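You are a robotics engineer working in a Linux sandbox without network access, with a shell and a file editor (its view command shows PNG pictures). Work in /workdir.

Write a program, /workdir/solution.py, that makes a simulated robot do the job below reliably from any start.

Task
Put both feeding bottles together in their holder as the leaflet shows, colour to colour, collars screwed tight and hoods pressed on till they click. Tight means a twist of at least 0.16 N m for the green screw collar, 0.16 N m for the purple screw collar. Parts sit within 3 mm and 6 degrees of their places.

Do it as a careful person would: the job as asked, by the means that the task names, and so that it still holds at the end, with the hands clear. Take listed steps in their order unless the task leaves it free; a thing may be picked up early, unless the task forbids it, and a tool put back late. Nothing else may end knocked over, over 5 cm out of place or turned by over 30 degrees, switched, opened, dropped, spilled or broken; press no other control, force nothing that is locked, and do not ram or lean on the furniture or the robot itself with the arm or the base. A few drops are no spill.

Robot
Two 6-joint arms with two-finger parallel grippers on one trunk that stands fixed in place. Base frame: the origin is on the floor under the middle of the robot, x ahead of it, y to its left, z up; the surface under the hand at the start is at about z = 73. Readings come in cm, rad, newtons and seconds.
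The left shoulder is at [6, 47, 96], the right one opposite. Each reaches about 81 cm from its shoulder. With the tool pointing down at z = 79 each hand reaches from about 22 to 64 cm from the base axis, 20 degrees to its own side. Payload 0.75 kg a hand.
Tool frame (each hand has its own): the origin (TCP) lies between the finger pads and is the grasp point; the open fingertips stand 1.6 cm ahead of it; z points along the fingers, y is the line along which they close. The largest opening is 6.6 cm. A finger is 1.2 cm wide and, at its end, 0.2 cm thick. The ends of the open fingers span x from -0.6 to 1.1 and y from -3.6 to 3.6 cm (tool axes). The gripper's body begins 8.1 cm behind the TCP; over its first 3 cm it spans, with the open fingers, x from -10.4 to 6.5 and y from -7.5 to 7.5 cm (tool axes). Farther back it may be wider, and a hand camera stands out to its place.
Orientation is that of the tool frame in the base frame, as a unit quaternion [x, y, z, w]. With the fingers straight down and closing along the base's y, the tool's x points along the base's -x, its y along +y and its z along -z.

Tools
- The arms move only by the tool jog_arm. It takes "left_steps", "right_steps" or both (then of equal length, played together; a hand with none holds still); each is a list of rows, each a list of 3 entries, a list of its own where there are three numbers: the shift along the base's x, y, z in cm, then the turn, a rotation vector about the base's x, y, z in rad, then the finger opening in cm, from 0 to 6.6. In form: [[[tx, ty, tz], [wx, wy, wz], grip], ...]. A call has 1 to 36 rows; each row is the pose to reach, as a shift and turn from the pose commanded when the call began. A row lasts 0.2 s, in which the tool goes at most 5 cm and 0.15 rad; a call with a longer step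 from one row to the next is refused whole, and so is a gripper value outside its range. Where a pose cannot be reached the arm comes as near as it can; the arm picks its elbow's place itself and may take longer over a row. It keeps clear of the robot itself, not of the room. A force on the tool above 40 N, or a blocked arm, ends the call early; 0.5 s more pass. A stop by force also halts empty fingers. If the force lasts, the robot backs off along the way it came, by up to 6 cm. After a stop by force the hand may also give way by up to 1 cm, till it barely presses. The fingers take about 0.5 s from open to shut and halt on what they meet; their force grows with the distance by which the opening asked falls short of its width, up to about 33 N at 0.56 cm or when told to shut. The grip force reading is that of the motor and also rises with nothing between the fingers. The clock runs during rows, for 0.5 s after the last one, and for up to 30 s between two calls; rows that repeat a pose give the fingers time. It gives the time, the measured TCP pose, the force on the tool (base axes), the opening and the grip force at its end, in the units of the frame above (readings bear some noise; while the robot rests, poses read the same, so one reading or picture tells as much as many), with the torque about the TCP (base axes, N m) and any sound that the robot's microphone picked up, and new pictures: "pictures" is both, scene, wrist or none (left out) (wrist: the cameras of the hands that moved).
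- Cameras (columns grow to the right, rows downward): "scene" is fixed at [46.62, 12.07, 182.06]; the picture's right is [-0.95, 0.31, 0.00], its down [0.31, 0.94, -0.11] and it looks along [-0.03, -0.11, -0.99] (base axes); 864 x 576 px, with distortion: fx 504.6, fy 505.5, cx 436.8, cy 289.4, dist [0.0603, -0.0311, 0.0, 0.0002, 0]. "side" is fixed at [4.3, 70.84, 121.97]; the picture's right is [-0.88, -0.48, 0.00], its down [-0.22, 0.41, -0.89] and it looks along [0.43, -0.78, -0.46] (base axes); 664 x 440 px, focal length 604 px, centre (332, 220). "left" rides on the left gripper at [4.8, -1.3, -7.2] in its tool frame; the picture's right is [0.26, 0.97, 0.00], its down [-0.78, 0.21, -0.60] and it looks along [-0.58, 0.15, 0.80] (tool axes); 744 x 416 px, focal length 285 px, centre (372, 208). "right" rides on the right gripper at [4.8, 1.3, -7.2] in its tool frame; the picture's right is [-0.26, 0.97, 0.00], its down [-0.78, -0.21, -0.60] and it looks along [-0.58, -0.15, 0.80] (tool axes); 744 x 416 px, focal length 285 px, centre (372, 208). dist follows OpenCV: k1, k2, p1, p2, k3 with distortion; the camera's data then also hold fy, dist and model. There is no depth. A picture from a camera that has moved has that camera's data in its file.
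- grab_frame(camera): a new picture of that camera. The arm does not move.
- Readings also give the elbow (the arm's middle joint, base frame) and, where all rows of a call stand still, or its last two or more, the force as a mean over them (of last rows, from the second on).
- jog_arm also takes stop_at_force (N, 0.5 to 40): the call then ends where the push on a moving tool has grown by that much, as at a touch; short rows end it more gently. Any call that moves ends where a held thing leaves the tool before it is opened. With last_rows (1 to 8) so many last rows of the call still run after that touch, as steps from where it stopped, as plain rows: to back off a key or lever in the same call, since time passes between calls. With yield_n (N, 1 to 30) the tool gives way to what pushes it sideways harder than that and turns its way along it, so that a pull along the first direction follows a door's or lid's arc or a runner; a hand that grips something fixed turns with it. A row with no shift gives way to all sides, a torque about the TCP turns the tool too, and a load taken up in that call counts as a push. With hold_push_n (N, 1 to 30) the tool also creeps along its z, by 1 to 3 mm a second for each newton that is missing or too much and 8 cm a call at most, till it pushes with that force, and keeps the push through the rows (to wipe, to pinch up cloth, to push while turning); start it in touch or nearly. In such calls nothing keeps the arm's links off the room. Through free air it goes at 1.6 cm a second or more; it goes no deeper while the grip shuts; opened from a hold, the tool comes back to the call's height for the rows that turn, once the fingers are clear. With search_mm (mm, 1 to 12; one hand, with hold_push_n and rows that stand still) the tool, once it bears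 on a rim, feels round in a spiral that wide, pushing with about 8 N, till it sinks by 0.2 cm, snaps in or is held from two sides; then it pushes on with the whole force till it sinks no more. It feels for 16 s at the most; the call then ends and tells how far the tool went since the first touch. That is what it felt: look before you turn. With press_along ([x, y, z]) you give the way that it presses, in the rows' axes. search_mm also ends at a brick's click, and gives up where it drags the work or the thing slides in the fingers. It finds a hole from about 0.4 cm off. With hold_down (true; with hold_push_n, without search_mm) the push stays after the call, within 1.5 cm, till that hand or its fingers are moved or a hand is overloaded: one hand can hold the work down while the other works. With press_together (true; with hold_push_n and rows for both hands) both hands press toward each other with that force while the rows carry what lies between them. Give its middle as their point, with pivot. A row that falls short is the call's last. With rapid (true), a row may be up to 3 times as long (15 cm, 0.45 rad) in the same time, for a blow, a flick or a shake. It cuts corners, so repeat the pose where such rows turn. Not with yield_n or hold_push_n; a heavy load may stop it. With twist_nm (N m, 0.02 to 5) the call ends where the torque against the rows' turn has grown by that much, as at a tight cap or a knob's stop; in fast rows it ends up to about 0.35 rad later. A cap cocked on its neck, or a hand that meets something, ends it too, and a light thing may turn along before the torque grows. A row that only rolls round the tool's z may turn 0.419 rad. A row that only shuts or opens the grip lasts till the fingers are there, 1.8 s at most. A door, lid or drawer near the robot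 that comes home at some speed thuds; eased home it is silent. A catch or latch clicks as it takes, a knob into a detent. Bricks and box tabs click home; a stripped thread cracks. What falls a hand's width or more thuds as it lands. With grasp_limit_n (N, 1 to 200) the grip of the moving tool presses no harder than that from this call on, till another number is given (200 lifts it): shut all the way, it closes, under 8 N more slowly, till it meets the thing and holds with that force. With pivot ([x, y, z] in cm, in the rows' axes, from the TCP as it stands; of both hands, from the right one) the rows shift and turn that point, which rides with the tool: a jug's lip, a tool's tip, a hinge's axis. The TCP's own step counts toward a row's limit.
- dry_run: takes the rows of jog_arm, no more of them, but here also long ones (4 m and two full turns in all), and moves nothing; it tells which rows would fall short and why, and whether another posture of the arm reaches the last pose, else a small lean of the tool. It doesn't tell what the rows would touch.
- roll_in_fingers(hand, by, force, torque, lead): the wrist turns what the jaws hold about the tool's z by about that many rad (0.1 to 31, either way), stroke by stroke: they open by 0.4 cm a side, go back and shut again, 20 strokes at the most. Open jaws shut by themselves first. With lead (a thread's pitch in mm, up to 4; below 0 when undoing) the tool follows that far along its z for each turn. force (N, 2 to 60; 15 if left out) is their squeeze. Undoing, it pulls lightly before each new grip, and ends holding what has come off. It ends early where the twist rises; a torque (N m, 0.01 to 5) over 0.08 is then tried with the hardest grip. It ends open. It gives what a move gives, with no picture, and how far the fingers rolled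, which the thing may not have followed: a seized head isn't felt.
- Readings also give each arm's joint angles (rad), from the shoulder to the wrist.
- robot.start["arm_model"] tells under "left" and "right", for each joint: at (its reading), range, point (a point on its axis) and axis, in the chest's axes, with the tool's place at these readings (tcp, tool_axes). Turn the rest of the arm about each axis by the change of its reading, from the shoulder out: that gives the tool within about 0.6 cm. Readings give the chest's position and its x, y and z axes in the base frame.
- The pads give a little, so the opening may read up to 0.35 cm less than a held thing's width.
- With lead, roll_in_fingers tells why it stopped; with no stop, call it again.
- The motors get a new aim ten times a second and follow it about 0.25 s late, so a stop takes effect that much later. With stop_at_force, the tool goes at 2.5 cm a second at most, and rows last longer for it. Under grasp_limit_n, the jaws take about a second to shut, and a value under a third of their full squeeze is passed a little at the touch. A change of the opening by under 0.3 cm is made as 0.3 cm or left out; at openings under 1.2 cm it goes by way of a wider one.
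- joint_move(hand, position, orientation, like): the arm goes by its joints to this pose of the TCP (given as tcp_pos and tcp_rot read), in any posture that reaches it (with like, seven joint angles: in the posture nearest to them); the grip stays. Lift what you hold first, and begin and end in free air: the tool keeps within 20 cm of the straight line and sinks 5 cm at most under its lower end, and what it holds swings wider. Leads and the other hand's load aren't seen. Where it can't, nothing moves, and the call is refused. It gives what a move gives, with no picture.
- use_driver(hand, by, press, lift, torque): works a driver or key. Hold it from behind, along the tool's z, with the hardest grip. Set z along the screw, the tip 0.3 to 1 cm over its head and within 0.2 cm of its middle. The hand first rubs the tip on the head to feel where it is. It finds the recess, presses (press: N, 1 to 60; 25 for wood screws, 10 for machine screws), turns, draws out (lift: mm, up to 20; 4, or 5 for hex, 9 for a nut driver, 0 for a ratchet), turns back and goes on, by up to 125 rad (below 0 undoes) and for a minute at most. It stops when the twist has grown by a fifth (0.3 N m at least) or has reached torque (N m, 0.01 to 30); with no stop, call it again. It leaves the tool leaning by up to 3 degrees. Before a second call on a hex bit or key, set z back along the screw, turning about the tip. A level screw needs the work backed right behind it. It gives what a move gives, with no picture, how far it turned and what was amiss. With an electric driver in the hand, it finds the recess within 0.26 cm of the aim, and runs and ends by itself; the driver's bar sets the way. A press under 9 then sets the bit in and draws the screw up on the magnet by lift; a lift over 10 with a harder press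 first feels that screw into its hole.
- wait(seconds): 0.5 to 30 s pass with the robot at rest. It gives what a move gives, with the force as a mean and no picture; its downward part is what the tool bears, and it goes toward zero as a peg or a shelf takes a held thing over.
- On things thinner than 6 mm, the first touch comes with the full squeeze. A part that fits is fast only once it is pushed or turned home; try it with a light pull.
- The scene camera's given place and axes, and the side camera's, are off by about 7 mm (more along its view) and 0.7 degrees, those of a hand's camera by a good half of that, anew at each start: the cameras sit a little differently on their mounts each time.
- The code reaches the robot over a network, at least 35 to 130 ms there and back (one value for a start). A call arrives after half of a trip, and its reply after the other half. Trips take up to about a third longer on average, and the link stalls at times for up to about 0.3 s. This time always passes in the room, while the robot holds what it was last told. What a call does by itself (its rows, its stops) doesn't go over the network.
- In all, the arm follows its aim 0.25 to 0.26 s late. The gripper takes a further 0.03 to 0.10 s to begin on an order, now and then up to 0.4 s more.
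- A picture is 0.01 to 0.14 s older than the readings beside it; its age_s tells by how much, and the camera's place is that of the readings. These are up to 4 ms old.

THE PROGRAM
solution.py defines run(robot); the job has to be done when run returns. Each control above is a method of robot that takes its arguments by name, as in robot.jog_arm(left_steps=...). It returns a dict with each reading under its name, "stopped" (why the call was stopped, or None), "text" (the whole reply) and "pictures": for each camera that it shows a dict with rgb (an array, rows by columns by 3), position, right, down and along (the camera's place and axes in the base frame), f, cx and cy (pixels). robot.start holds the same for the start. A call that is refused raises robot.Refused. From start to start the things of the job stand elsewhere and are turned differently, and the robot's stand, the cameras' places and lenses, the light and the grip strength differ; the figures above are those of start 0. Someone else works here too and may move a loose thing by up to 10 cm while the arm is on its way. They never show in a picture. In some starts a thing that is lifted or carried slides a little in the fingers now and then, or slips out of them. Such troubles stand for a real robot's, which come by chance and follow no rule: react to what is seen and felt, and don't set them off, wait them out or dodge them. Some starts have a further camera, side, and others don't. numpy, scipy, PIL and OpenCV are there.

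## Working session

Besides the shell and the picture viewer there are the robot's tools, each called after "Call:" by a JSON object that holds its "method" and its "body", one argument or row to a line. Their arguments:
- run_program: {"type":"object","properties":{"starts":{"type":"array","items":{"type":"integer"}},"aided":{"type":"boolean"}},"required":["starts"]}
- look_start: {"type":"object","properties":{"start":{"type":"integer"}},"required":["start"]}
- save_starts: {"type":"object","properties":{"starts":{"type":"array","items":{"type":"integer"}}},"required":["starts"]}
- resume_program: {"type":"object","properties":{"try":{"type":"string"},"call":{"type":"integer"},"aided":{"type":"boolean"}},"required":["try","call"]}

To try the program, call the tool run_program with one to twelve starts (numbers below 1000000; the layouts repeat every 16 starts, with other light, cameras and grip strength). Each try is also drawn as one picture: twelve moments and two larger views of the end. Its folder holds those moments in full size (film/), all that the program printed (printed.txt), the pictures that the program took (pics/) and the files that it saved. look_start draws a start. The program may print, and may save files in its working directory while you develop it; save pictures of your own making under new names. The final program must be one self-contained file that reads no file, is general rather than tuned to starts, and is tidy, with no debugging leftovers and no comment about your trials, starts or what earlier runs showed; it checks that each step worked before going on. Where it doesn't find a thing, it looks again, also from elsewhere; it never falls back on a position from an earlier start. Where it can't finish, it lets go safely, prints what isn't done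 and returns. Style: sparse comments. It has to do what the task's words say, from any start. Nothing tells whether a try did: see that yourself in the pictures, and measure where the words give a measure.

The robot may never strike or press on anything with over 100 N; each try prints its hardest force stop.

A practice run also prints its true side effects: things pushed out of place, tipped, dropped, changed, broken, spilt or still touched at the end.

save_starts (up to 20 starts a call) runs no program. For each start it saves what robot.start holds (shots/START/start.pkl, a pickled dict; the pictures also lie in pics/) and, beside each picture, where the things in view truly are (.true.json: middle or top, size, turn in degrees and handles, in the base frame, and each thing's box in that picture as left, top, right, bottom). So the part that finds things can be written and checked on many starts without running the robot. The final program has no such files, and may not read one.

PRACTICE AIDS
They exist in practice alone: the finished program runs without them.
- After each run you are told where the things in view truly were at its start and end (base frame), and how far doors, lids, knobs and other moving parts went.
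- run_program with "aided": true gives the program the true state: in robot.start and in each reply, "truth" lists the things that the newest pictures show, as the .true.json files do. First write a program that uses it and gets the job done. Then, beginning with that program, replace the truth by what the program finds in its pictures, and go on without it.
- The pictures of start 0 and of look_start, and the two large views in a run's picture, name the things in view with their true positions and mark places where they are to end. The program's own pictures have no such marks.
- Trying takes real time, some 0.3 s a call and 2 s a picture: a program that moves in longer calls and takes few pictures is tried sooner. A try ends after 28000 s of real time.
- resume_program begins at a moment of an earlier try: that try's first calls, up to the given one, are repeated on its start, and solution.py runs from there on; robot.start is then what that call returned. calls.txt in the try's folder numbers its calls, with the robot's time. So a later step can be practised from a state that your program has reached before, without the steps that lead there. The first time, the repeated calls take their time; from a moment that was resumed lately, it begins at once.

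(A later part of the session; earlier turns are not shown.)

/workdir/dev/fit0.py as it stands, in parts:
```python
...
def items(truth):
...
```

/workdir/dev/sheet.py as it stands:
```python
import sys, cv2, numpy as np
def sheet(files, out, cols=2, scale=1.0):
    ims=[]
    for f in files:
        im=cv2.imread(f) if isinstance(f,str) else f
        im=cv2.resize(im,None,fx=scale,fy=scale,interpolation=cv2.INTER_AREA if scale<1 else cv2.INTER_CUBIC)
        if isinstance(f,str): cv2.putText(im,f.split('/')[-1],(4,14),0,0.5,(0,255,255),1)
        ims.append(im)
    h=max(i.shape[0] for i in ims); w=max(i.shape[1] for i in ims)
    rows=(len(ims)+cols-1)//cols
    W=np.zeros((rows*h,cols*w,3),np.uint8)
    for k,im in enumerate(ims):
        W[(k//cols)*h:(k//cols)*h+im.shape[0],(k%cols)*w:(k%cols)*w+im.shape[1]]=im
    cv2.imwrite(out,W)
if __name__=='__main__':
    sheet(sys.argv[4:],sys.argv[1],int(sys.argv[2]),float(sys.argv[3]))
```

```bash
cd /workdir && ls src dev runs | head -80 && cat src/1_geom.py src/2_shapes.py
```

```text
dev:
ba.pkl
ba.py
cal1.py
cal2.pkl
cal2.py
cal9.py
cals.py
closeups.py
err.pkl
errfit.py
errmodel.py
fit0.py
kin0.py
mot0.py
sheet.py
util.py

runs:
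002_start0
003_start11
003_start15
003_start9
004_start9
005_start9
006_start15
007_start15
008_start15
009_start15
010_start15
011_start15
012_start15
013_start15
014_start15
015_start15
016_start15
017_start16
017_start17
017_start18
017_start19
017_start20
017_start21
017_start22
017_start23

src:
1_geom.py
2_shapes.py
3_vision.py
4_arm.py
"""Assemble two feeding bottles in their holder.

The scene camera finds the parts. The hand cameras fit their outlines, and one Kalman filter
turns these fits into the parts' poses and the true geometry of both arms. Lengths are in cm.
"""
from collections import namedtuple

import cv2
import numpy as np
from scipy.spatial.transform import Rotation

TABLE = 73.0
X, Y, Z = np.eye(3)


class Trouble(Exception):
    """A step went wrong and may be tried again."""


# ---------------------------------------------------------------- geometry

def norm(v):
    return np.linalg.norm(v, axis=-1)


def unit(v):
    return v / (norm(v)[..., None] + 1e-12)


def turn(axis, angle):
    angle = np.asarray(angle, float)
    i, j = (axis + 1) % 3, (axis + 2) % 3
    R = np.zeros(angle.shape + (3, 3))
    R[..., axis, axis] = 1
    R[..., i, i] = R[..., j, j] = np.cos(angle)
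    R[..., j, i], R[..., i, j] = np.sin(angle), -np.sin(angle)
    return R


def rot(vector):
    return Rotation.from_rotvec(vector).as_matrix()


def rotvec(R):
    return Rotation.from_matrix(R).as_rotvec()


def pose(R=np.eye(3), p=np.zeros(3)):
    T = np.zeros(np.broadcast_shapes(np.shape(R)[:-2], np.shape(p)[:-1]) + (4, 4))
    T[..., :3, :3], T[..., :3, 3], T[..., 3, 3] = R, p, 1
    return T


def shift(p):
    return pose(p=np.asarray(p, float))


def lift(height):
    return shift(np.multiply.outer(height, Z))


def inverse(T):
    R = np.swapaxes(T[..., :3, :3], -1, -2)
    return pose(R, -(R @ T[..., :3, 3:])[..., 0])


def apply(T, points):
    return points @ np.swapaxes(T[..., :3, :3], -1, -2) + T[..., None, :3, 3]


def from_twist(x):
    return pose(rot(x[..., 3:]), x[..., :3])


def to_twist(T):
    return np.concatenate([T[..., :3, 3], rotvec(T[..., :3, :3])], -1)


def tilt_of(T):
    return np.arccos(np.clip(T[..., 2, 2], -1, 1))


def grid(*axes):
    return [a.ravel() for a in np.meshgrid(*axes, indexing='ij')]


# ---------------------------------------------------------------- shapes

OUTER, INNER, BAND = range(3)
AROUND = (np.arange(64) + 0.5) * 2 * np.pi / 64


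class Lathe:
    """A turned shape. Its (radius, height) profile runs from the underside up the outside."""

    def __init__(self, profile, creases=(), bands=()):
        self.profile = np.array(profile, float)
        self.edges = np.diff(self.profile, axis=0)
        self.normals = unit(self.edges[:, ::-1] * [1, -1])
        self.convex = (self.normals[:-1] * self.edges[1:]).sum(1) < 0
        self.creased = np.isin(np.arange(1, len(self.edges)), creases)
        self.bands = np.reshape(bands, (-1, 3))
        self.radius, self.low, self.high = self.profile[:, 0].max(), self.profile[:, 1].min(), self.profile[:, 1].max()
        counts = np.ceil(norm(self.edges) / 0.2).astype(int)
        self.owner = np.repeat(np.arange(len(counts)), counts)
        share = np.concatenate([(np.arange(n) + 0.5) / n for n in counts])
        self.samples = self.profile[self.owner] + share[:, None] * self.edges[self.owner]
        self.spacing = (norm(self.edges) / counts)[self.owner]

    def blocks(self, points, rays, near=0.0):
        (r, z), (dr, dz) = self.profile[:-1].T, self.edges.T
        dz = np.where(abs(dz) < 1e-3, 1e-3, dz)
        a0, a1 = r + dr / dz * (points[:, 2:] - z), dr / dz * rays[:, 2:]
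        a = (rays[:, :2] ** 2).sum(1)[:, None] - a1 ** 2 + 1e-12
        b = (points[:, :2] * rays[:, :2]).sum(1)[:, None] - a0 * a1
        gap = b * b - a * ((points[:, :2] ** 2).sum(1)[:, None] - a0 ** 2)
        t = (np.multiply.outer([1, -1], np.sqrt(np.maximum(gap, 0))) - b) / a
        along = (points[:, 2:] + t * rays[:, 2:] - z) / dz
        return ((gap > 0) & (t > near) & (along >= 0) & (along <= 1)).any((0, 2))

    def outline(self, eye):
        """Edge points seen from the eye, the stretch of edge at each, outward normals and roles."""
        def table(*columns):
            return np.stack(np.broadcast_arrays(*columns), 1)

        away, arc = norm(eye[:2]) + 1e-9, AROUND[1] - AROUND[0]
        level = (self.normals * (self.profile[:-1] - [0, eye[2]])).sum(1)
        facing = self.normals[:, :1] * away * np.cos(AROUND) > level[:, None]
        crease = facing[:-1] & facing[1:] & self.creased[:, None]
        i, k = np.nonzero((facing[:-1] != facing[1:]) & self.convex[:, None] | crease)
        rows = [table(*self.profile[i + 1].T, AROUND[k], *unit(self.normals[i] + self.normals[i + 1]).T,
                      0, 0, self.profile[i + 1, 0] * arc, crease[i, k] * INNER)]
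        grazing = (level / np.maximum(self.normals[:, 0] * away, 1e-9))[self.owner]
        m = abs(grazing) < 1
        for side in (1, -1):
            rows.append(table(*self.samples[m].T, side * np.arccos(grazing[m]), *self.normals[self.owner[m]].T,
                              *(unit(self.edges[self.owner[m]]).T * self.spacing[m]), 0, OUTER))
        for r, z, up in self.bands:
            rows.append(table(r + 0.03, z, AROUND[away * np.cos(AROUND) > 1.5 * r], 0.02, up, 0, 0, r * arc, BAND))
        r, z, angle, nr, nz, tr, tz, ta, roles = np.concatenate(rows).T
        R = turn(2, angle + np.arctan2(eye[1], eye[0]))
        points, normals, tangents = ((R @ table(*v)[..., None])[..., 0] for v in ((r, 0, z), (nr, 0, nz), (tr, ta, tz)))
        rays = unit(eye - points)
        roles[(roles == OUTER) & self.blocks(points + 0.07 * normals, -rays)] = INNER
        seen = ~self.blocks(points + 0.02 * normals, rays)
        return points[seen], tangents[seen], normals[seen], roles[seen]

    def distance(self, points):
        r, z = norm(points[..., :2]), points[..., 2]
        beyond = np.stack([r - self.radius, np.maximum(self.low - z, z - self.high)], -1)
        return norm(np.maximum(beyond, 0)) + np.minimum(beyond.max(-1), 0)

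    def skin(self):
        z, angle = grid(np.linspace(self.low, self.high, 4), AROUND[::8])
        return np.c_[self.radius * np.cos(angle), self.radius * np.sin(angle), z]


class Slab:
    """A flat block. Edges that face the eye show at the height front, the others at its top."""

    def __init__(self, length, width, high, front, low=0.0):
        self.half, self.low, self.high, self.front = np.array([length, width, 0]) / 2, low, high, front
        self.radius = norm(self.half)
        self.normals = np.repeat([X, Y, -X, -Y], 40, axis=0)
        self.tangents = np.cross(Z, self.normals) * (2 * self.half - 1) / 40
        self.points = self.normals * self.half + self.tangents * np.tile(np.arange(40) - 19.5, 4)[:, None]

    def blocks(self, points, rays, near=0.0):
        t = (self.high - points[:, 2]) / (rays[:, 2] + 1e-9)
        return (t > near + 0.5) & (abs(points + t[:, None] * rays) < self.half)[:, :2].all(1)

    def outline(self, eye):
        heights = np.where((self.normals * (eye - self.points)).sum(1) > 0, self.front, self.high)
        return self.points + heights[:, None] * Z, self.tangents, self.normals, np.full(160, OUTER)

    def distance(self, points):
        beyond = abs(points - Z * (self.low + self.high) / 2) - self.half - Z * (self.high - self.low) / 2
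        return norm(np.maximum(beyond, 0)) + np.minimum(beyond.max(-1), 0)

    def skin(self):
        return np.r_[self.points[::4] + self.low * Z, self.points[2::4] + self.high * Z]


SHAPES = {
    'bottle': Lathe([(0, 0), (2.45, 0.05), (2.5, 8.37), (2.04, 9.16), (1.97, 10.8), (1.72, 10.8), (1.7, 9.2), (0, 9.2)],
                    creases=(4,), bands=[(2.5, 0.36, -1), (2.5, 1.13, 1), (2.5, 7.15, -1), (2.5, 8.15, 1)]),
    'vent': Lathe([(0, 0), (0.41, 0), (0.41, 6.6), (1.47, 6.6), (1.62, 7.2), (1.95, 7.2), (1.95, 7.45), (0.58, 7.45),
                   (0.58, 8.8), (0, 8.8)], creases=(8,)),
    'teat': Lathe([(0, 0), (1.95, 0), (1.95, 0.22), (1.48, 0.22), (1.43, 1.44), (1.19, 1.94), (0.81, 2.25), (0.55, 2.44),
                   (0.62, 3.33), (0.53, 3.76), (0.29, 3.94), (0, 4)]),
    'collar': Lathe([(1.55, 2.0), (2.1, 2.0), (2.1, 0), (2.5, 0), (2.5, 1.9), (2.05, 1.9), (2.05, 2.55), (1.85, 2.65),
                     (1.55, 2.65), (1.55, 2.0)], creases=(2, 8)),
    'hood': Lathe([(0, 4), (1.4, 3.7), (2.15, 1.9), (2.15, 0), (2.42, 0), (2.42, 1.99), (1.56, 3.93), (0.92, 4.25),
                   (0, 4.3)], creases=(3,)),
    'ring': Lathe([(0, 1), (3.1, 1), (3.1, 3.5), (2.85, 3.5), (2.58, 3.22), (2.58, 1), (0, 1)], creases=(5,)),
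    'peg': Lathe([(0, 0.8), (1, 0.8), (1, 3.8), (0.5, 3.8), (0.5, 1), (0, 1)]),
    'plate': Slab(18.95, 8.47, 0.9, 0.45),
    'board': Slab(20, 21, 0.71, 0.25),
    'card': Slab(29.7, 42, 0, 0, low=-0.3),
    'prop': Slab(19.3, 42, 6, 0),
}
RINGS = {'green': -4.8 * X, 'purple': 4.8 * X}
CARD = pose(turn(1, -1.08), [7.0, 0, 13.3])
RESTS = {'bottle': (0, 90, 180), 'vent': (0, 78), 'teat': (0, 111), 'collar': (0, 90, 180), 'hood': (0, 90, 114, 180)}

Piece = namedtuple('Piece', 'shape colour offset')


class Thing:
    """A rigid thing made of pieces. T is its pose; None while its place is unknown."""

    def __init__(self, kind, colour, pieces=None):
        self.kind, self.colour = kind, colour
        self.pieces = pieces or [Piece(SHAPES[kind], colour, pose())]
        self.middle = Z * SHAPES[kind].high * (0.8 if kind == 'vent' else 0.5) if kind in RESTS else np.zeros(3)
        self.T, self.slot, self.base = None, None, None

    def __str__(self):
        return f'{self.colour} {self.kind}'

    def centre(self, T=None):
        return apply(self.T if T is None else T, self.middle)[..., 0, :]

    def moved(self, T, twist):
        centre = self.centre(T)
        return shift(centre) @ from_twist(twist) @ shift(-centre) @ T

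    def underside(self, T):
        r, z = self.pieces[0].shape.profile.T
        return T[2, 3] + (z * T[2, 2] - r * norm(T[:2, 2])).min()

    def resting(self, point, tilt, yaw, ground):
        T = pose(turn(2, yaw) @ turn(1, tilt))
        return shift([*(point - self.centre(T))[:2], ground - (self.underside(T) if self.kind in RESTS else 0)]) @ T

    def distance(self, points):
        return np.min([piece.shape.distance(apply(inverse(self.T @ piece.offset), points)) for piece in self.pieces], 0)

    def skin(self):
        return np.concatenate([apply(piece.offset, piece.shape.skin()) for piece in self.pieces])
```

```bash
cd /workdir && cat src/3_vision.py src/4_arm.py dev/util.py
```

```text
# ---------------------------------------------------------------- pictures

HUES = {'green': (-0.42, -0.27), 'blue': (-0.5, 0.27), 'purple': (0.2, 0.4)}
WOOD = np.float32([0.26, -0.3])

Outline = namedtuple('Outline', 'points pixels normals roles colours share')
Fit = namedtuple('Fit', 'T twist weight pull score share count')


def ramp(values, low, high):
    return np.clip((values - low) / (high - low), 0, 1).astype(np.float32)


class View:
    """A picture with a map for each colour. Colours are judged against the table's wood."""

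    def __init__(self, picture, balances, learn):
        rgb = picture['rgb']
        self.focal = np.array([picture['f'], picture.get('fy', picture['f'])])
        self.centre = np.array([picture['cx'], picture['cy']]) - 0.5
        self.size = np.array(rgb.shape[1::-1])
        if picture.get('dist') is not None:
            K = np.r_[np.c_[np.diag(self.focal), self.centre], [Z]]
            maps = cv2.initUndistortRectifyMap(K, np.array(picture['dist'], float), None, K, rgb.shape[1::-1], cv2.CV_32FC1)
            rgb = cv2.remap(rgb, *maps, cv2.INTER_CUBIC, borderMode=cv2.BORDER_REPLICATE)
        self.T = pose(Rotation.from_matrix(np.array([picture[k] for k in ('right', 'down', 'along')]).T).as_matrix(),
                      picture['position'])
        self.image = cv2.GaussianBlur(rgb.astype(np.float32), (0, 0), 0.6)
        logs = np.log(cv2.GaussianBlur(self.image, (0, 0), 0.7) + 6)
        chroma, light = logs[..., ::2] - logs[..., 1:2], self.image.max(2)
        if learn or not balances:
            brown = (chroma[..., 0] > 0.12) & (chroma[..., 1] < -0.1) & (light > 50)
            brown &= chroma.sum(2) > np.percentile(chroma.sum(2)[brown], 80) - 0.07
            balances.append([*np.median(chroma[brown], 0), np.median(light[brown])])
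        *wood, level = np.median(balances, 0)
        self.image /= level
        chroma, self.light = chroma + WOOD - np.float32(wood), light / level
        strength, yellow = norm(chroma), -chroma.sum(2)
        warm = ramp(chroma[..., 0], 0.05, 0.13) * ramp(self.light, 0.35, 0.5)
        self.maps = {'white': ramp(strength, 0.28, 0.14) * ramp(self.light, 0.55, 0.75),
                     'wood': ramp(chroma @ WOOD, 0.05, 0.1) * warm,
                     'bamboo': ramp(yellow, 0.07, 0.13) * warm,
                     'amber': ramp(yellow, 0.11, 0.24) * warm}
        for name, hue in HUES.items():
            hue = np.float32(hue)
            match = (chroma @ hue - 0.8 * abs(chroma @ (hue[::-1] * [1, -1]))) / (hue @ hue)
            self.maps[name] = ramp(match, 0.1, 0.4) * ramp(self.light, 0.15, 0.3)
        dark = cv2.morphologyEx(np.uint8((self.light < 0.55) & (strength < 0.2) | (self.light < 0.12)), cv2.MORPH_OPEN,
                                np.ones((3, 3)))
        labels = cv2.connectedComponents(dark)[1]
        border = np.unique(np.r_[labels[2], labels[-3], labels[:, 2], labels[:, -3]])
        self.robot = cv2.dilate(np.float32(np.isin(labels, border[border > 0])), np.ones((5, 5)))

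    def project(self, points):
        local = (points - self.T[:3, 3]) @ self.T[:3, :3]
        return local[..., :2] / np.maximum(local[..., 2:], 0.1) * self.focal + self.centre

    def inside(self, pixels):
        return ((pixels > 3) & (pixels < self.size - 4)).all(-1)

    def ground(self, pixel, height):
        ray = self.T[:3, :3] @ np.r_[(pixel - self.centre) / self.focal, 1]
        return self.T[:3, 3] + ray * (height - self.T[2, 3]) / min(ray[2], -1e-3)

    def scale(self, point):
        return self.focal[0] / max((point - self.T[:3, 3]) @ self.T[:3, 2], 1)

    def gradient(self, points, normals, centre):
        """How far points move along normals in the picture for a twist about the centre."""
        local = (points - self.T[:3, 3]) @ self.T[:3, :3]
        flat = normals * self.focal / local[:, 2:]
        g = np.c_[flat, -(flat * local[:, :2]).sum(1) / local[:, 2]] @ self.T[:3, :3].T
        return np.c_[g, np.cross(points - centre, g)]

    @staticmethod
    def sample(image, pixels):
        return cv2.remap(image, np.float32(pixels), None, cv2.INTER_LINEAR, borderMode=cv2.BORDER_REPLICATE)

    def outline(self, thing, T, others, fingers=True):
        eye, parts, total = self.T[:3, 3], [], 1e-6
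        solids = [(piece.shape, at @ piece.offset) for owner, at in [(thing, T)] + [(o, o.T) for o in others]
                  for piece in owner.pieces]
        for index, piece in enumerate(thing.pieces):
            if piece.colour is None:
                continue
            M = solids[index][1]
            points, tangents, normals, roles = piece.shape.outline(apply(inverse(M), eye)[0])
            pixels, ahead, outside = self.project(apply(M, np.array([points, points + tangents, points + 0.01 * normals])))
            spacing = 6 if isinstance(piece.shape, Slab) else 2.5
            keep = np.diff(np.floor(np.cumsum(np.minimum(norm(ahead - pixels) / spacing, 1))), prepend=0) > 0
            total += keep.sum()
            keep &= self.inside(pixels)
            if fingers and keep.any():
                keep &= self.sample(self.robot, pixels[None])[0] < 0.5
            points, normals = apply(M, points), unit((ahead - pixels)[:, ::-1] * [1, -1])
            normals *= np.sign((normals * (outside - pixels)).sum(1))[:, None]
            rays = unit(eye - points)
            for other, (shape, at) in enumerate(solids):
                middle = apply(at, Z * shape.high / 2)[0]
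                near = keep & (norm(np.cross(middle - points, rays)) < shape.radius + shape.high / 2)
                if other != index and near.any():
                    keep[near] = ~shape.blocks(apply(inverse(at), points[near]), rays[near] @ at[:3, :3], 0.1)
            colours = np.where((roles != BAND) & (piece.shape is SHAPES['bottle']), 'white', piece.colour)
            parts.append([a[keep] for a in (points, pixels, normals, roles, colours)])
        columns = [np.concatenate(column) for column in zip(*parts)]
        return Outline(*columns, len(columns[0]) / total)

    def coloured(self, outline, pixels):
        values = np.zeros(pixels.shape[:2], np.float32)
        for colour in set(outline.colours):
            rows = outline.colours == colour
            values[rows] = self.sample(self.maps[colour], pixels[rows])
        return values

    def edges(self, outline, reach):
        """For each outline point, the offset to the best edge within reach and that edge's clearness."""
        offsets = np.arange(-reach - 1, reach + 2)
        lines = outline.pixels[:, None] + np.arange(-reach - 3, reach + 4)[:, None] * outline.normals[:, None]
        across = outline.normals[:, None, ::-1] * [1, -1]
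        shades = sum(self.sample(self.image, lines + k * across) for k in (-1, 0, 1)) / 3
        colour = self.coloured(outline, lines)
        within, beyond = colour[:, :-4], colour[:, 4:]
        gate = np.where(outline.roles[:, None] == INNER, 0.6 * np.maximum(within, beyond), np.maximum(within - beyond, 0))
        response = norm(shades[:, 3:-1] - shades[:, 1:-3])
        amber = outline.colours == 'amber'
        response[amber] += 0.3 * np.maximum(colour[amber, 1:-3] - colour[amber, 3:-1], 0)
        gate[amber] = np.maximum(gate[amber], 0.4 * within[amber]) * 2
        response *= gate * (1 - self.sample(self.robot, lines[:, 2:-2]))
        best = (np.sqrt(response) * np.exp(-0.5 * (offsets / reach) ** 2))[:, 1:-1].argmax(1) + 1
        a, b, c = (response[np.arange(len(best)), best + k] for k in (-1, 0, 1))
        offset = offsets[best] + np.clip(0.5 * (a - c) / np.minimum(a - 2 * b + c, -1e-6), -0.5, 0.5)
        return offset, ramp(b, 0.02, 0.13) * (b >= np.maximum(a, c))

    def slide(self, outline, spread, margin):
        """The shift of the whole outline that best parts its colour from the surroundings."""
        reach = np.minimum(3 * np.sqrt(np.diag(spread)) + 1, 120)
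        shifts = np.stack(grid(*(np.linspace(-r, r, 2 * int(min(r / 1.5, 20)) + 1) if r > 1.5 else [0] for r in reach)), 1)
        rows = np.flatnonzero(outline.roles != INNER)
        if not len(rows):
            return np.zeros(2)
        few = Outline(*(column[rows[::len(rows) // 60 + 1]] for column in outline[:5]), 1)
        within, beyond = (self.coloured(few, (few.pixels + side * margin * few.normals)[:, None] + shifts)
                          for side in (-1, 1))
        far = (shifts @ np.linalg.inv(spread + np.eye(2)) * shifts).sum(1)
        return shifts[((within - beyond).mean(0) - 0.008 * far).argmax()]

    def fit(self, thing, start, doubt, others, rounds=7):
        """Fit a thing's outline, from a pose with the covariance doubt. None where too little of it shows."""
        centre, T, twist = thing.centre(start), start, np.zeros(6)
        scale, outline = self.scale(centre), self.outline(thing, start, others, fingers=False)
        if len(outline.points) < 12:
            return None
        J = self.gradient(np.tile(outline.points.mean(0), (2, 1)), np.eye(2), centre)
        spread = J @ doubt @ J.T
        if spread.trace() > 8:
            offset = self.slide(outline, spread, max(1.5, 0.22 * scale))
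            twist = doubt @ J.T @ np.linalg.solve(spread + np.eye(2), offset)
        for reach in np.round(np.geomspace(np.clip(0.5 * scale, 3, 12), 2, rounds)).astype(int):
            T = thing.moved(start, twist)
            outline = self.outline(thing, T, others)
            if len(outline.points) < 12:
                return None
            offset, clear = self.edges(outline, reach)
            weights = 0.5 * clear / (1 + (offset / (0.4 * reach)) ** 2) * np.where(outline.roles == INNER, 0.5, 1)
            J = self.gradient(outline.points, outline.normals, thing.centre(T))
            weight = (J.T * weights) @ J
            pull = (J.T * weights) @ offset + weight @ twist
            twist = np.linalg.solve(np.eye(6) + doubt @ weight, doubt @ pull)
        score = np.mean(clear * np.exp(-0.5 * (offset / (0.7 + 0.025 * scale)) ** 2))
        return Fit(thing.moved(start, twist), twist, weight, pull, score, outline.share, len(offset))


# ---------------------------------------------------------------- arms

UPPER_ARM, FOREARM, HAND = np.array([5.955, 0, 30]), 30.0, 19.97
REACH = 59.5
LOW = np.array([-1.9, -1.3, 0.3, -1.7, 0.35, -2.9])
HIGH = np.array([1.9, 1.15, 2.8, 1.7, 2.1, 2.9])
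STIFFNESS = np.array([200, 200, 200, 150, 150, 20.0])
MOUNT = pose(Rotation.from_matrix([[-.2576, -.775, -.5771], [.9663, -.2071, -.1532], [0, -.5971, .8022]]).as_matrix(),
             [4.78, 1.3, -7.24])
ARM_DOUBT = np.array([.015, .01, .01, .04, .04, .04, .4, .4, .5, .007, .007, .007, .2, .2, .55, .006, .006, .006])


class Arm:
    """One arm. Its unknowns are six joint offsets, the pose of its foot and that of its camera."""

    def __init__(self, robot, name):
        self.robot, self.name = robot, name
        self.side = 1 if name == 'left' else -1
        self.shoulder = np.array([6, 47 * self.side, 96.0])
        self.signs = np.array([-1, 1, 1, -1, 1, -1]) if name == 'left' else np.ones(6)
        self.mount = MOUNT if name == 'right' else np.diag([1, -1, 1, 1]) @ MOUNT @ np.diag([-1, 1, 1, 1])
        self.errors = np.zeros(18)
        self.home = np.array([0, -0.65, 2.2, 0, 1.5, 0])
        self.opening, self.synced, self.heard, self.held, self.light = 6.6, False, '', None, None
        # Friction acts as play: command minus reading = centre + direction * half width.
        self.play = np.array([[0, 4], [-12, 12], [0, 10], [0, 5], [0, 4], [0, 4]]) * 1e-3
        self.play_doubt = np.array([np.diag([1e-4, (0.4 * w) ** 2]) for w in self.play[:, 1]])
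        self.read(robot.start)
        self.command = self.q.copy()

    def read(self, reply):
        self.q = np.delete(reply[self.name + '_joint angles'], 2) * self.signs
        self.width = reply[self.name + '_width']
        self.force = np.array(reply[self.name + '_force'])
        self.moment = np.array(reply[self.name + '_moment'])
        self.heard += ' '.join(line for line in reply['text'].splitlines() if line.startswith('heard'))

    def frames(self, q):
        R = [turn(2, q[..., 0])]
        for j, axis in enumerate((1, 1, 2, 1, 2), 1):
            R.append(R[-1] @ turn(axis, q[..., j]))
        elbow = self.shoulder + R[1] @ UPPER_ARM
        return R, elbow, elbow + FOREARM * R[2][..., 2]

    def forward(self, q):
        R, _, wrist = self.frames(q)
        return pose(R[5], wrist + HAND * R[5][..., 2])

    def jacobian(self):
        R, elbow, wrist = self.frames(self.q + self.errors[:6])
        axes = np.array([r[:, k] for r, k in zip(R, (2, 1, 1, 2, 1, 2))])
        pivots = np.array([self.shoulder, self.shoulder, elbow, wrist, wrist, wrist])
        return np.c_[np.cross(axes, wrist + HAND * R[5][:, 2] - pivots), axes].T

    def foot(self, errors):
        return shift(self.shoulder) @ from_twist(errors[..., 6:12]) @ shift(-self.shoulder)

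    def tool(self, q=None, errors=None):
        errors = self.errors if errors is None else errors
        return self.foot(errors) @ self.forward((self.q if q is None else q) + errors[..., :6])

    def camera(self, q, errors):
        return self.tool(q, errors) @ self.mount @ from_twist(errors[..., 12:])

    def solve(self, T):
        """Joint readings that put the tool at T, and the room left to the limits (below 0: out of reach)."""
        T = inverse(self.foot(self.errors)) @ T
        R = T[..., :3, :3]
        wrist = T[..., :3, 3] - HAND * R[..., 2] - self.shoulder
        upper, crook = norm(UPPER_ARM), np.arctan2(UPPER_ARM[0], UPPER_ARM[2])
        d = np.clip(norm(wrist), 5, upper + FOREARM - 0.1)
        swing = np.arctan2(wrist[..., 1], wrist[..., 0])
        rise = np.arctan2(norm(wrist[..., :2]), wrist[..., 2]) - crook
        rise = rise - np.arccos((upper ** 2 + d ** 2 - FOREARM ** 2) / (2 * upper * d))
        bend = np.pi + crook - np.arccos((upper ** 2 + FOREARM ** 2 - d ** 2) / (2 * upper * FOREARM))
        M = np.swapaxes(turn(2, swing) @ turn(1, rise + bend), -1, -2) @ R
        q = np.stack([swing, rise, bend, np.arctan2(M[..., 1, 2], M[..., 0, 2]), np.arccos(np.clip(M[..., 2, 2], -1, 1)),
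                      np.arctan2(M[..., 2, 1], -M[..., 2, 0])], -1) - self.errors[:6]
        return q, np.minimum(np.minimum(q - LOW, HIGH - q).min(-1), (REACH - norm(wrist)) / 10)

    def bearing(self, point):
        return np.arctan2(point[..., 1] - self.shoulder[1], point[..., 0] - self.shoulder[0])

    def downward(self, point, roll=0.0, lean=0.0):
        return turn(2, self.bearing(point)) @ turn(1, -np.asarray(lean)) @ turn(2, roll) @ turn(1, np.pi)

    def sync(self):
        """Rows count from the commanded pose, which a stop leaves unknown; a joint move sets it anew."""
        T = self.forward(self.q)
        try:
            reply = self.robot.joint_move(hand=self.name, position=T[:3, 3].tolist(),
                                          orientation=Rotation.from_matrix(T[:3, :3]).as_quat().tolist(),
                                          like=np.insert(self.q * self.signs, 2, 0).tolist())
        except self.robot.Refused:
            return
        self.command, self.synced = self.q.copy(), not reply['stopped']
        self.read(reply)

    def send(self, commands, **options):
        path = [self.command]
        for command in commands:
            stride = to_twist(inverse(self.forward(path[-1])) @ self.forward(command))
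            count = int(max(norm(stride[:3]) / 4.5, norm(stride[3:]) / 0.135)) + 1
            path += list(np.linspace(path[-1], command, count + 1)[1:])
        for first in range(1, len(path), 36):
            start, poses = self.forward(self.command), self.forward(np.array(path[first:first + 36]))
            rows = [[(T[:3, 3] - start[:3, 3]).tolist(), rotvec(T[:3, :3] @ start[:3, :3].T).tolist(), self.opening]
                    for T in poses]
            reply = self.robot.jog_arm(**{self.name + '_steps': rows}, **options)
            self.read(reply)
            self.command = path[first:first + 36][-1]
            if reply['stopped']:
                self.command, self.synced = self.q + self.play[:, 0], False
                self.play_doubt[:, 0, 0] += 4e-4
                raise Trouble(f"the {self.name} arm stopped: {reply['stopped']}")

    def drive(self, path, free=True):
        """Follow joint readings, leading each joint by its play; in free air the play is learnt."""
        q, start, command, way, commands = self.q, self.q, self.command, np.zeros(6), []
        for target in path:
            moves = abs(target - q) > 0.0012
            way = np.where(moves, np.sign(target - q), way)
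            command = np.where(moves, target + self.play[:, 0] + way * self.play[:, 1], command)
            q = np.where(moves, target, q)
            commands.append(command)
        self.send(commands + commands[-1:])
        self.play_doubt[:, 0, 0] += 0.0005 ** 2 + (0.01 * norm((q - start)[1:5])) ** 2
        for j in np.flatnonzero(way * free):
            h, P = np.array([1, way[j]]), self.play_doubt[j]
            gain = P @ h / (h @ P @ h + 0.002 ** 2)
            self.play[j] += gain * (self.command[j] - self.q[j] - h @ self.play[j])
            self.play_doubt[j] -= np.outer(gain, h @ P)

    def follow(self, corners, speed=3.5):
        """Run through joint postures with a soft start and end."""
        corners = np.array(corners)
        strides = to_twist(inverse(self.forward(corners[:-1])) @ self.forward(corners[1:]))
        effort = np.maximum(norm(strides[:, :3]) / speed, norm(strides[:, 3:]) / 0.11)
        effort = np.r_[0, np.cumsum(np.maximum(effort, abs(np.diff(corners, axis=0)).max(1) / 0.2) + 1e-6)]
        t = np.linspace(0, 1, int(effort[-1] * 1.2) + 2)[1:]
        t = (t - 0.5 * np.sin(2 * np.pi * t) / (2 * np.pi)) * effort[-1]
        self.drive(np.stack([np.interp(t, effort, column) for column in corners.T], 1))

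    def line(self, T, count):
        start, t = self.tool(), np.arange(1, count + 1)[:, None] / count
        R = rot(t * rotvec(T[:3, :3] @ start[:3, :3].T)) @ start[:3, :3]
        path, room = self.solve(pose(R, start[:3, 3] + t * (T[:3, 3] - start[:3, 3])))
        if room[-1] < -0.08 or abs(np.diff(np.r_[[self.q], path], axis=0)).max() > 1:
            raise Trouble(f'the {self.name} arm cannot reach')
        return path

    def move(self, T, speed=1.2, free=True):
        away = to_twist(inverse(self.tool()) @ T)
        self.drive(self.line(T, int(max(norm(away[:3]) / speed, norm(away[3:]) / 0.06)) + 1), free)

    def settle(self, T, point=np.zeros(3), tolerance=0.06):
        """Bring a point that rides with the tool to its place, stirring as few joints as will do."""
        weights = np.array([1, 1, 0.3, 4, 4, 1.5])
        subsets = (np.arange(1, 64)[:, None] >> np.arange(6) & 1).astype(bool)
        for _ in range(8):
            now, J = self.tool(), self.jacobian()
            miss = np.r_[(apply(T, point) - apply(now, point))[0], rotvec(T[:3, :3] @ now[:3, :3].T)]
            if norm(miss[:2]) < tolerance and abs(miss[2]) < 0.15 and norm(miss[3:]) < 0.02:
                return
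            J[:3] += np.cross(J[3:].T, now[:3, :3] @ point).T
            A = (J * weights[:, None]) * subsets[:, None]
            steps = np.linalg.solve(A.transpose(0, 2, 1) @ A + 0.5 * np.eye(6), (miss * weights @ A)[..., None])
            cost = (((A @ steps)[..., 0] - miss * weights) ** 2).sum(1) + (A ** 2).sum((1, 2)) * 0.0015 ** 2
            cost += 1e3 * (subsets & (abs(steps[..., 0]) < 0.0013)).any(1)
            if cost.min() > 1e3:
                return
            self.drive([self.q + steps[cost.argmin(), :, 0]])

    def press(self, force):
        """Change the downward push to about this force, without pushing sideways."""
        change = np.clip(force - self.force[2], -25, 10)
        self.send([self.command - self.jacobian()[2] * change / 100 / STIFFNESS] * 2)

    def jaws(self, opening, force=200):
        self.opening = opening
        self.send([self.command] * 4, grasp_limit_n=force)

import sys,pickle,glob,types,time
import numpy as np, cv2
np.set_printoptions(precision=2,suppress=True,linewidth=200)
sys.path.insert(0,'/workdir/dev')
from sheet import sheet
for f in sorted(glob.glob('/workdir/src/[0-9]*.py')): exec(compile(open(f).read(),f,'exec'))
def draw(v,things,z=2,box=None):
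    im=np.clip(v.image[...,::-1]*150,0,255).astype(np.uint8); im=cv2.resize(im,None,fx=z,fy=z,interpolation=cv2.INTER_CUBIC)
    things=[t for t in things if t.T is not None]
    for t in things:
        o=v.outline(t,t.T,[x for x in things if x is not t])
        for a,k in zip(o.pixels,o.roles): cv2.circle(im,tuple(np.round(((a+.5)*z-.5)*8).astype(int)),7,[(0,0,255),(0,255,255),(255,0,255)][int(k)],-1,cv2.LINE_AA,3)
    if box is not None:
        u=(v.project(box[0])*z); h=int(box[1]*v.scale(box[0])*z); im=cv2.getRectSubPix(im,(2*h,2*h),tuple(u)); im=cv2.resize(im,(box[2],box[2]),interpolation=cv2.INTER_AREA)
    return im
def alltruth(L):
    seen={}
    for cam,st,r in L:
        for t in r.get('truth',[]): seen[(t['name'],tuple(t['centre']))]=t
    return list(seen.values())
```

View /workdir/start0/pics/000_scene.png

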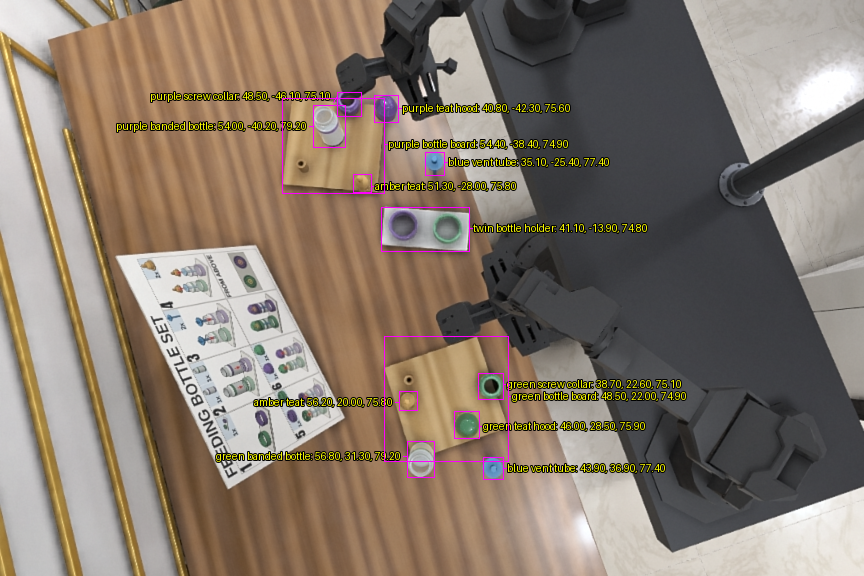

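```bash
cd /workdir && cat dev/sheet.py && cat solution.py | sed -n '/^def run/,$p' && ls runs/017_start16 runs/017_start16/pics | head -50 && python3 -c "
import pickle
L=pickle.load(open('runs/017_start16/log.pkl','rb'))
print(len(L)); cam,st,r=L[0]; print(cam,st,r.keys())
for t in r['truth']: print(t)
print({k:(v if k!='rgb' else v.shape) for k,v in r['pictures']['scene'].items()})
cam,st,r=L[1]; print(cam,st,r.keys()); print(r['text'])
"
```

```text
import sys, cv2, numpy as np
def sheet(files, out, cols=2, scale=1.0):
    ims=[]
    for f in files:
        im=cv2.imread(f) if isinstance(f,str) else f
        im=cv2.resize(im,None,fx=scale,fy=scale,interpolation=cv2.INTER_AREA if scale<1 else cv2.INTER_CUBIC)
        if isinstance(f,str): cv2.putText(im,f.split('/')[-1],(4,14),0,0.5,(0,255,255),1)
        ims.append(im)
    h=max(i.shape[0] for i in ims); w=max(i.shape[1] for i in ims)
    rows=(len(ims)+cols-1)//cols
    W=np.zeros((rows*h,cols*w,3),np.uint8)
    for k,im in enumerate(ims):
        W[(k//cols)*h:(k//cols)*h+im.shape[0],(k%cols)*w:(k%cols)*w+im.shape[1]]=im
    cv2.imwrite(out,W)
if __name__=='__main__':
    sheet(sys.argv[4:],sys.argv[1],int(sys.argv[2]),float(sys.argv[3]))
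def run(robot):
    try: go(robot)
    finally: pickle.dump(LOG,open('log.pkl','wb'))
runs/017_start16:
calls.txt
film
film.png
log.pkl
pics
printed.txt
solution.py

runs/017_start16/pics:
000_left.json
000_left.png
000_right.json
000_right.png
000_scene.json
000_scene.png
000_side.json
000_side.png
006_scene.json
006_scene.png
008_left.json
008_left.png
011_left.json
011_left.png
015_left.json
015_left.png
017_left.json
017_left.png
020_left.json
020_left.png
022_left.json
022_left.png
025_left.json
025_left.png
029_left.json
029_left.png
031_left.json
031_left.png
035_right.json
035_right.png
037_right.json
037_right.png
040_right.json
040_right.png
042_right.json
042_right.png
045_right.json
045_right.png
047_right.json
047_right.png
19
scene None dict_keys(['stopped', 'text', 'taken', 'truth', 'pictures'])
{'name': 'twin bottle holder', 'centre': [41.1, -13.9, 74.8], 'size': [19.0, 8.5, 3.5], 'yaw': -23.0, 'tilt': 0, 'foot_top_z': [73.0, 76.5]}
{'name': 'green banded bottle', 'centre': [56.8, 31.3, 79.2], 'size': [5.1, 5.1, 10.8], 'yaw': 62.0, 'tilt': 0, 'foot_top_z': [73.8, 84.6]}
{'name': 'blue vent tube', 'centre': [43.9, 36.9, 77.4], 'size': [3.9, 3.9, 8.8], 'yaw': 20.0, 'tilt': 0, 'foot_top_z': [73.0, 81.8]}
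{'name': 'amber teat', 'centre': [56.2, 20.0, 75.8], 'size': [3.9, 3.9, 4.0], 'yaw': 104.0, 'tilt': 0, 'foot_top_z': [73.8, 77.8]}
{'name': 'purple banded bottle', 'centre': [54.0, -40.2, 79.2], 'size': [5.1, 5.1, 10.8], 'yaw': 28.0, 'tilt': 0, 'foot_top_z': [73.8, 84.6]}
{'name': 'blue vent tube', 'centre': [35.1, -25.4, 77.4], 'size': [3.9, 3.9, 8.8], 'yaw': -7.0, 'tilt': 0, 'foot_top_z': [73.0, 81.8]}
{'name': 'amber teat', 'centre': [51.3, -28.0, 75.8], 'size': [3.9, 3.9, 4.0], 'yaw': 159.0, 'tilt': 0, 'foot_top_z': [73.8, 77.8]}
{'name': 'green screw collar', 'centre': [38.7, 22.6, 75.1], 'size': [5.0, 5.0, 2.6], 'yaw': 10.0, 'tilt': 0, 'foot_top_z': [73.8, 76.5]}
{'name': 'green teat hood', 'centre': [46.0, 28.5, 75.9], 'size': [4.9, 4.9, 4.3], 'yaw': -90.0, 'tilt': 0, 'foot_top_z': [73.8, 78.1]}
{'name': 'purple screw collar', 'centre': [48.5, -46.1, 75.1], 'size': [5.0, 5.0, 2.6], 'yaw': -119.0, 'tilt': 0, 'foot_top_z': [73.8, 76.5]}
{'name': 'purple teat hood', 'centre': [40.8, -42.3, 75.6], 'size': [4.9, 4.9, 4.3], 'yaw': 108.0, 'tilt': 13, 'foot_top_z': [72.9, 78.4]}
{'name': 'purple bottle board', 'centre': [54.4, -38.4, 74.9], 'size': [20.0, 21.0, 3.8], 'yaw': -113.0, 'tilt': 0, 'foot_top_z': [73.0, 76.8]}
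{'position': array([ 67.83,  13.64, 179.1 ]), 'right': array([-0.436,  0.9  ,  0.   ]), 'down': array([ 0.8522,  0.4129, -0.3213]), 'along': array([-0.2892, -0.1401, -0.947 ]), 'f': 600.3, 'cx': 436.8, 'cy': 289.4, 'fy': 601.4, 'dist': array([ 0.0603, -0.0311,  0.    ,  0.0002,  0.    ]), 'model': 'radial', 'age_s': 0.044, 'rgb': (576, 864, 3)}
left (array([-0.379,  0.197,  1.529, -0.01 ,  1.428,  0.044]), 6.59) dict_keys(['stopped', 'text', 'taken', 'truth', 'pictures'])
taken
```

```bash
cd /workdir && python3 dev/sheet.py /tmp/a.png 2 0.9 runs/017_start17/pics/006_scene.png $(ls runs/017_start17/pics/0[0-9][0-9]_right.png | sed -n '2,8p')
```

```text
(no output)
```

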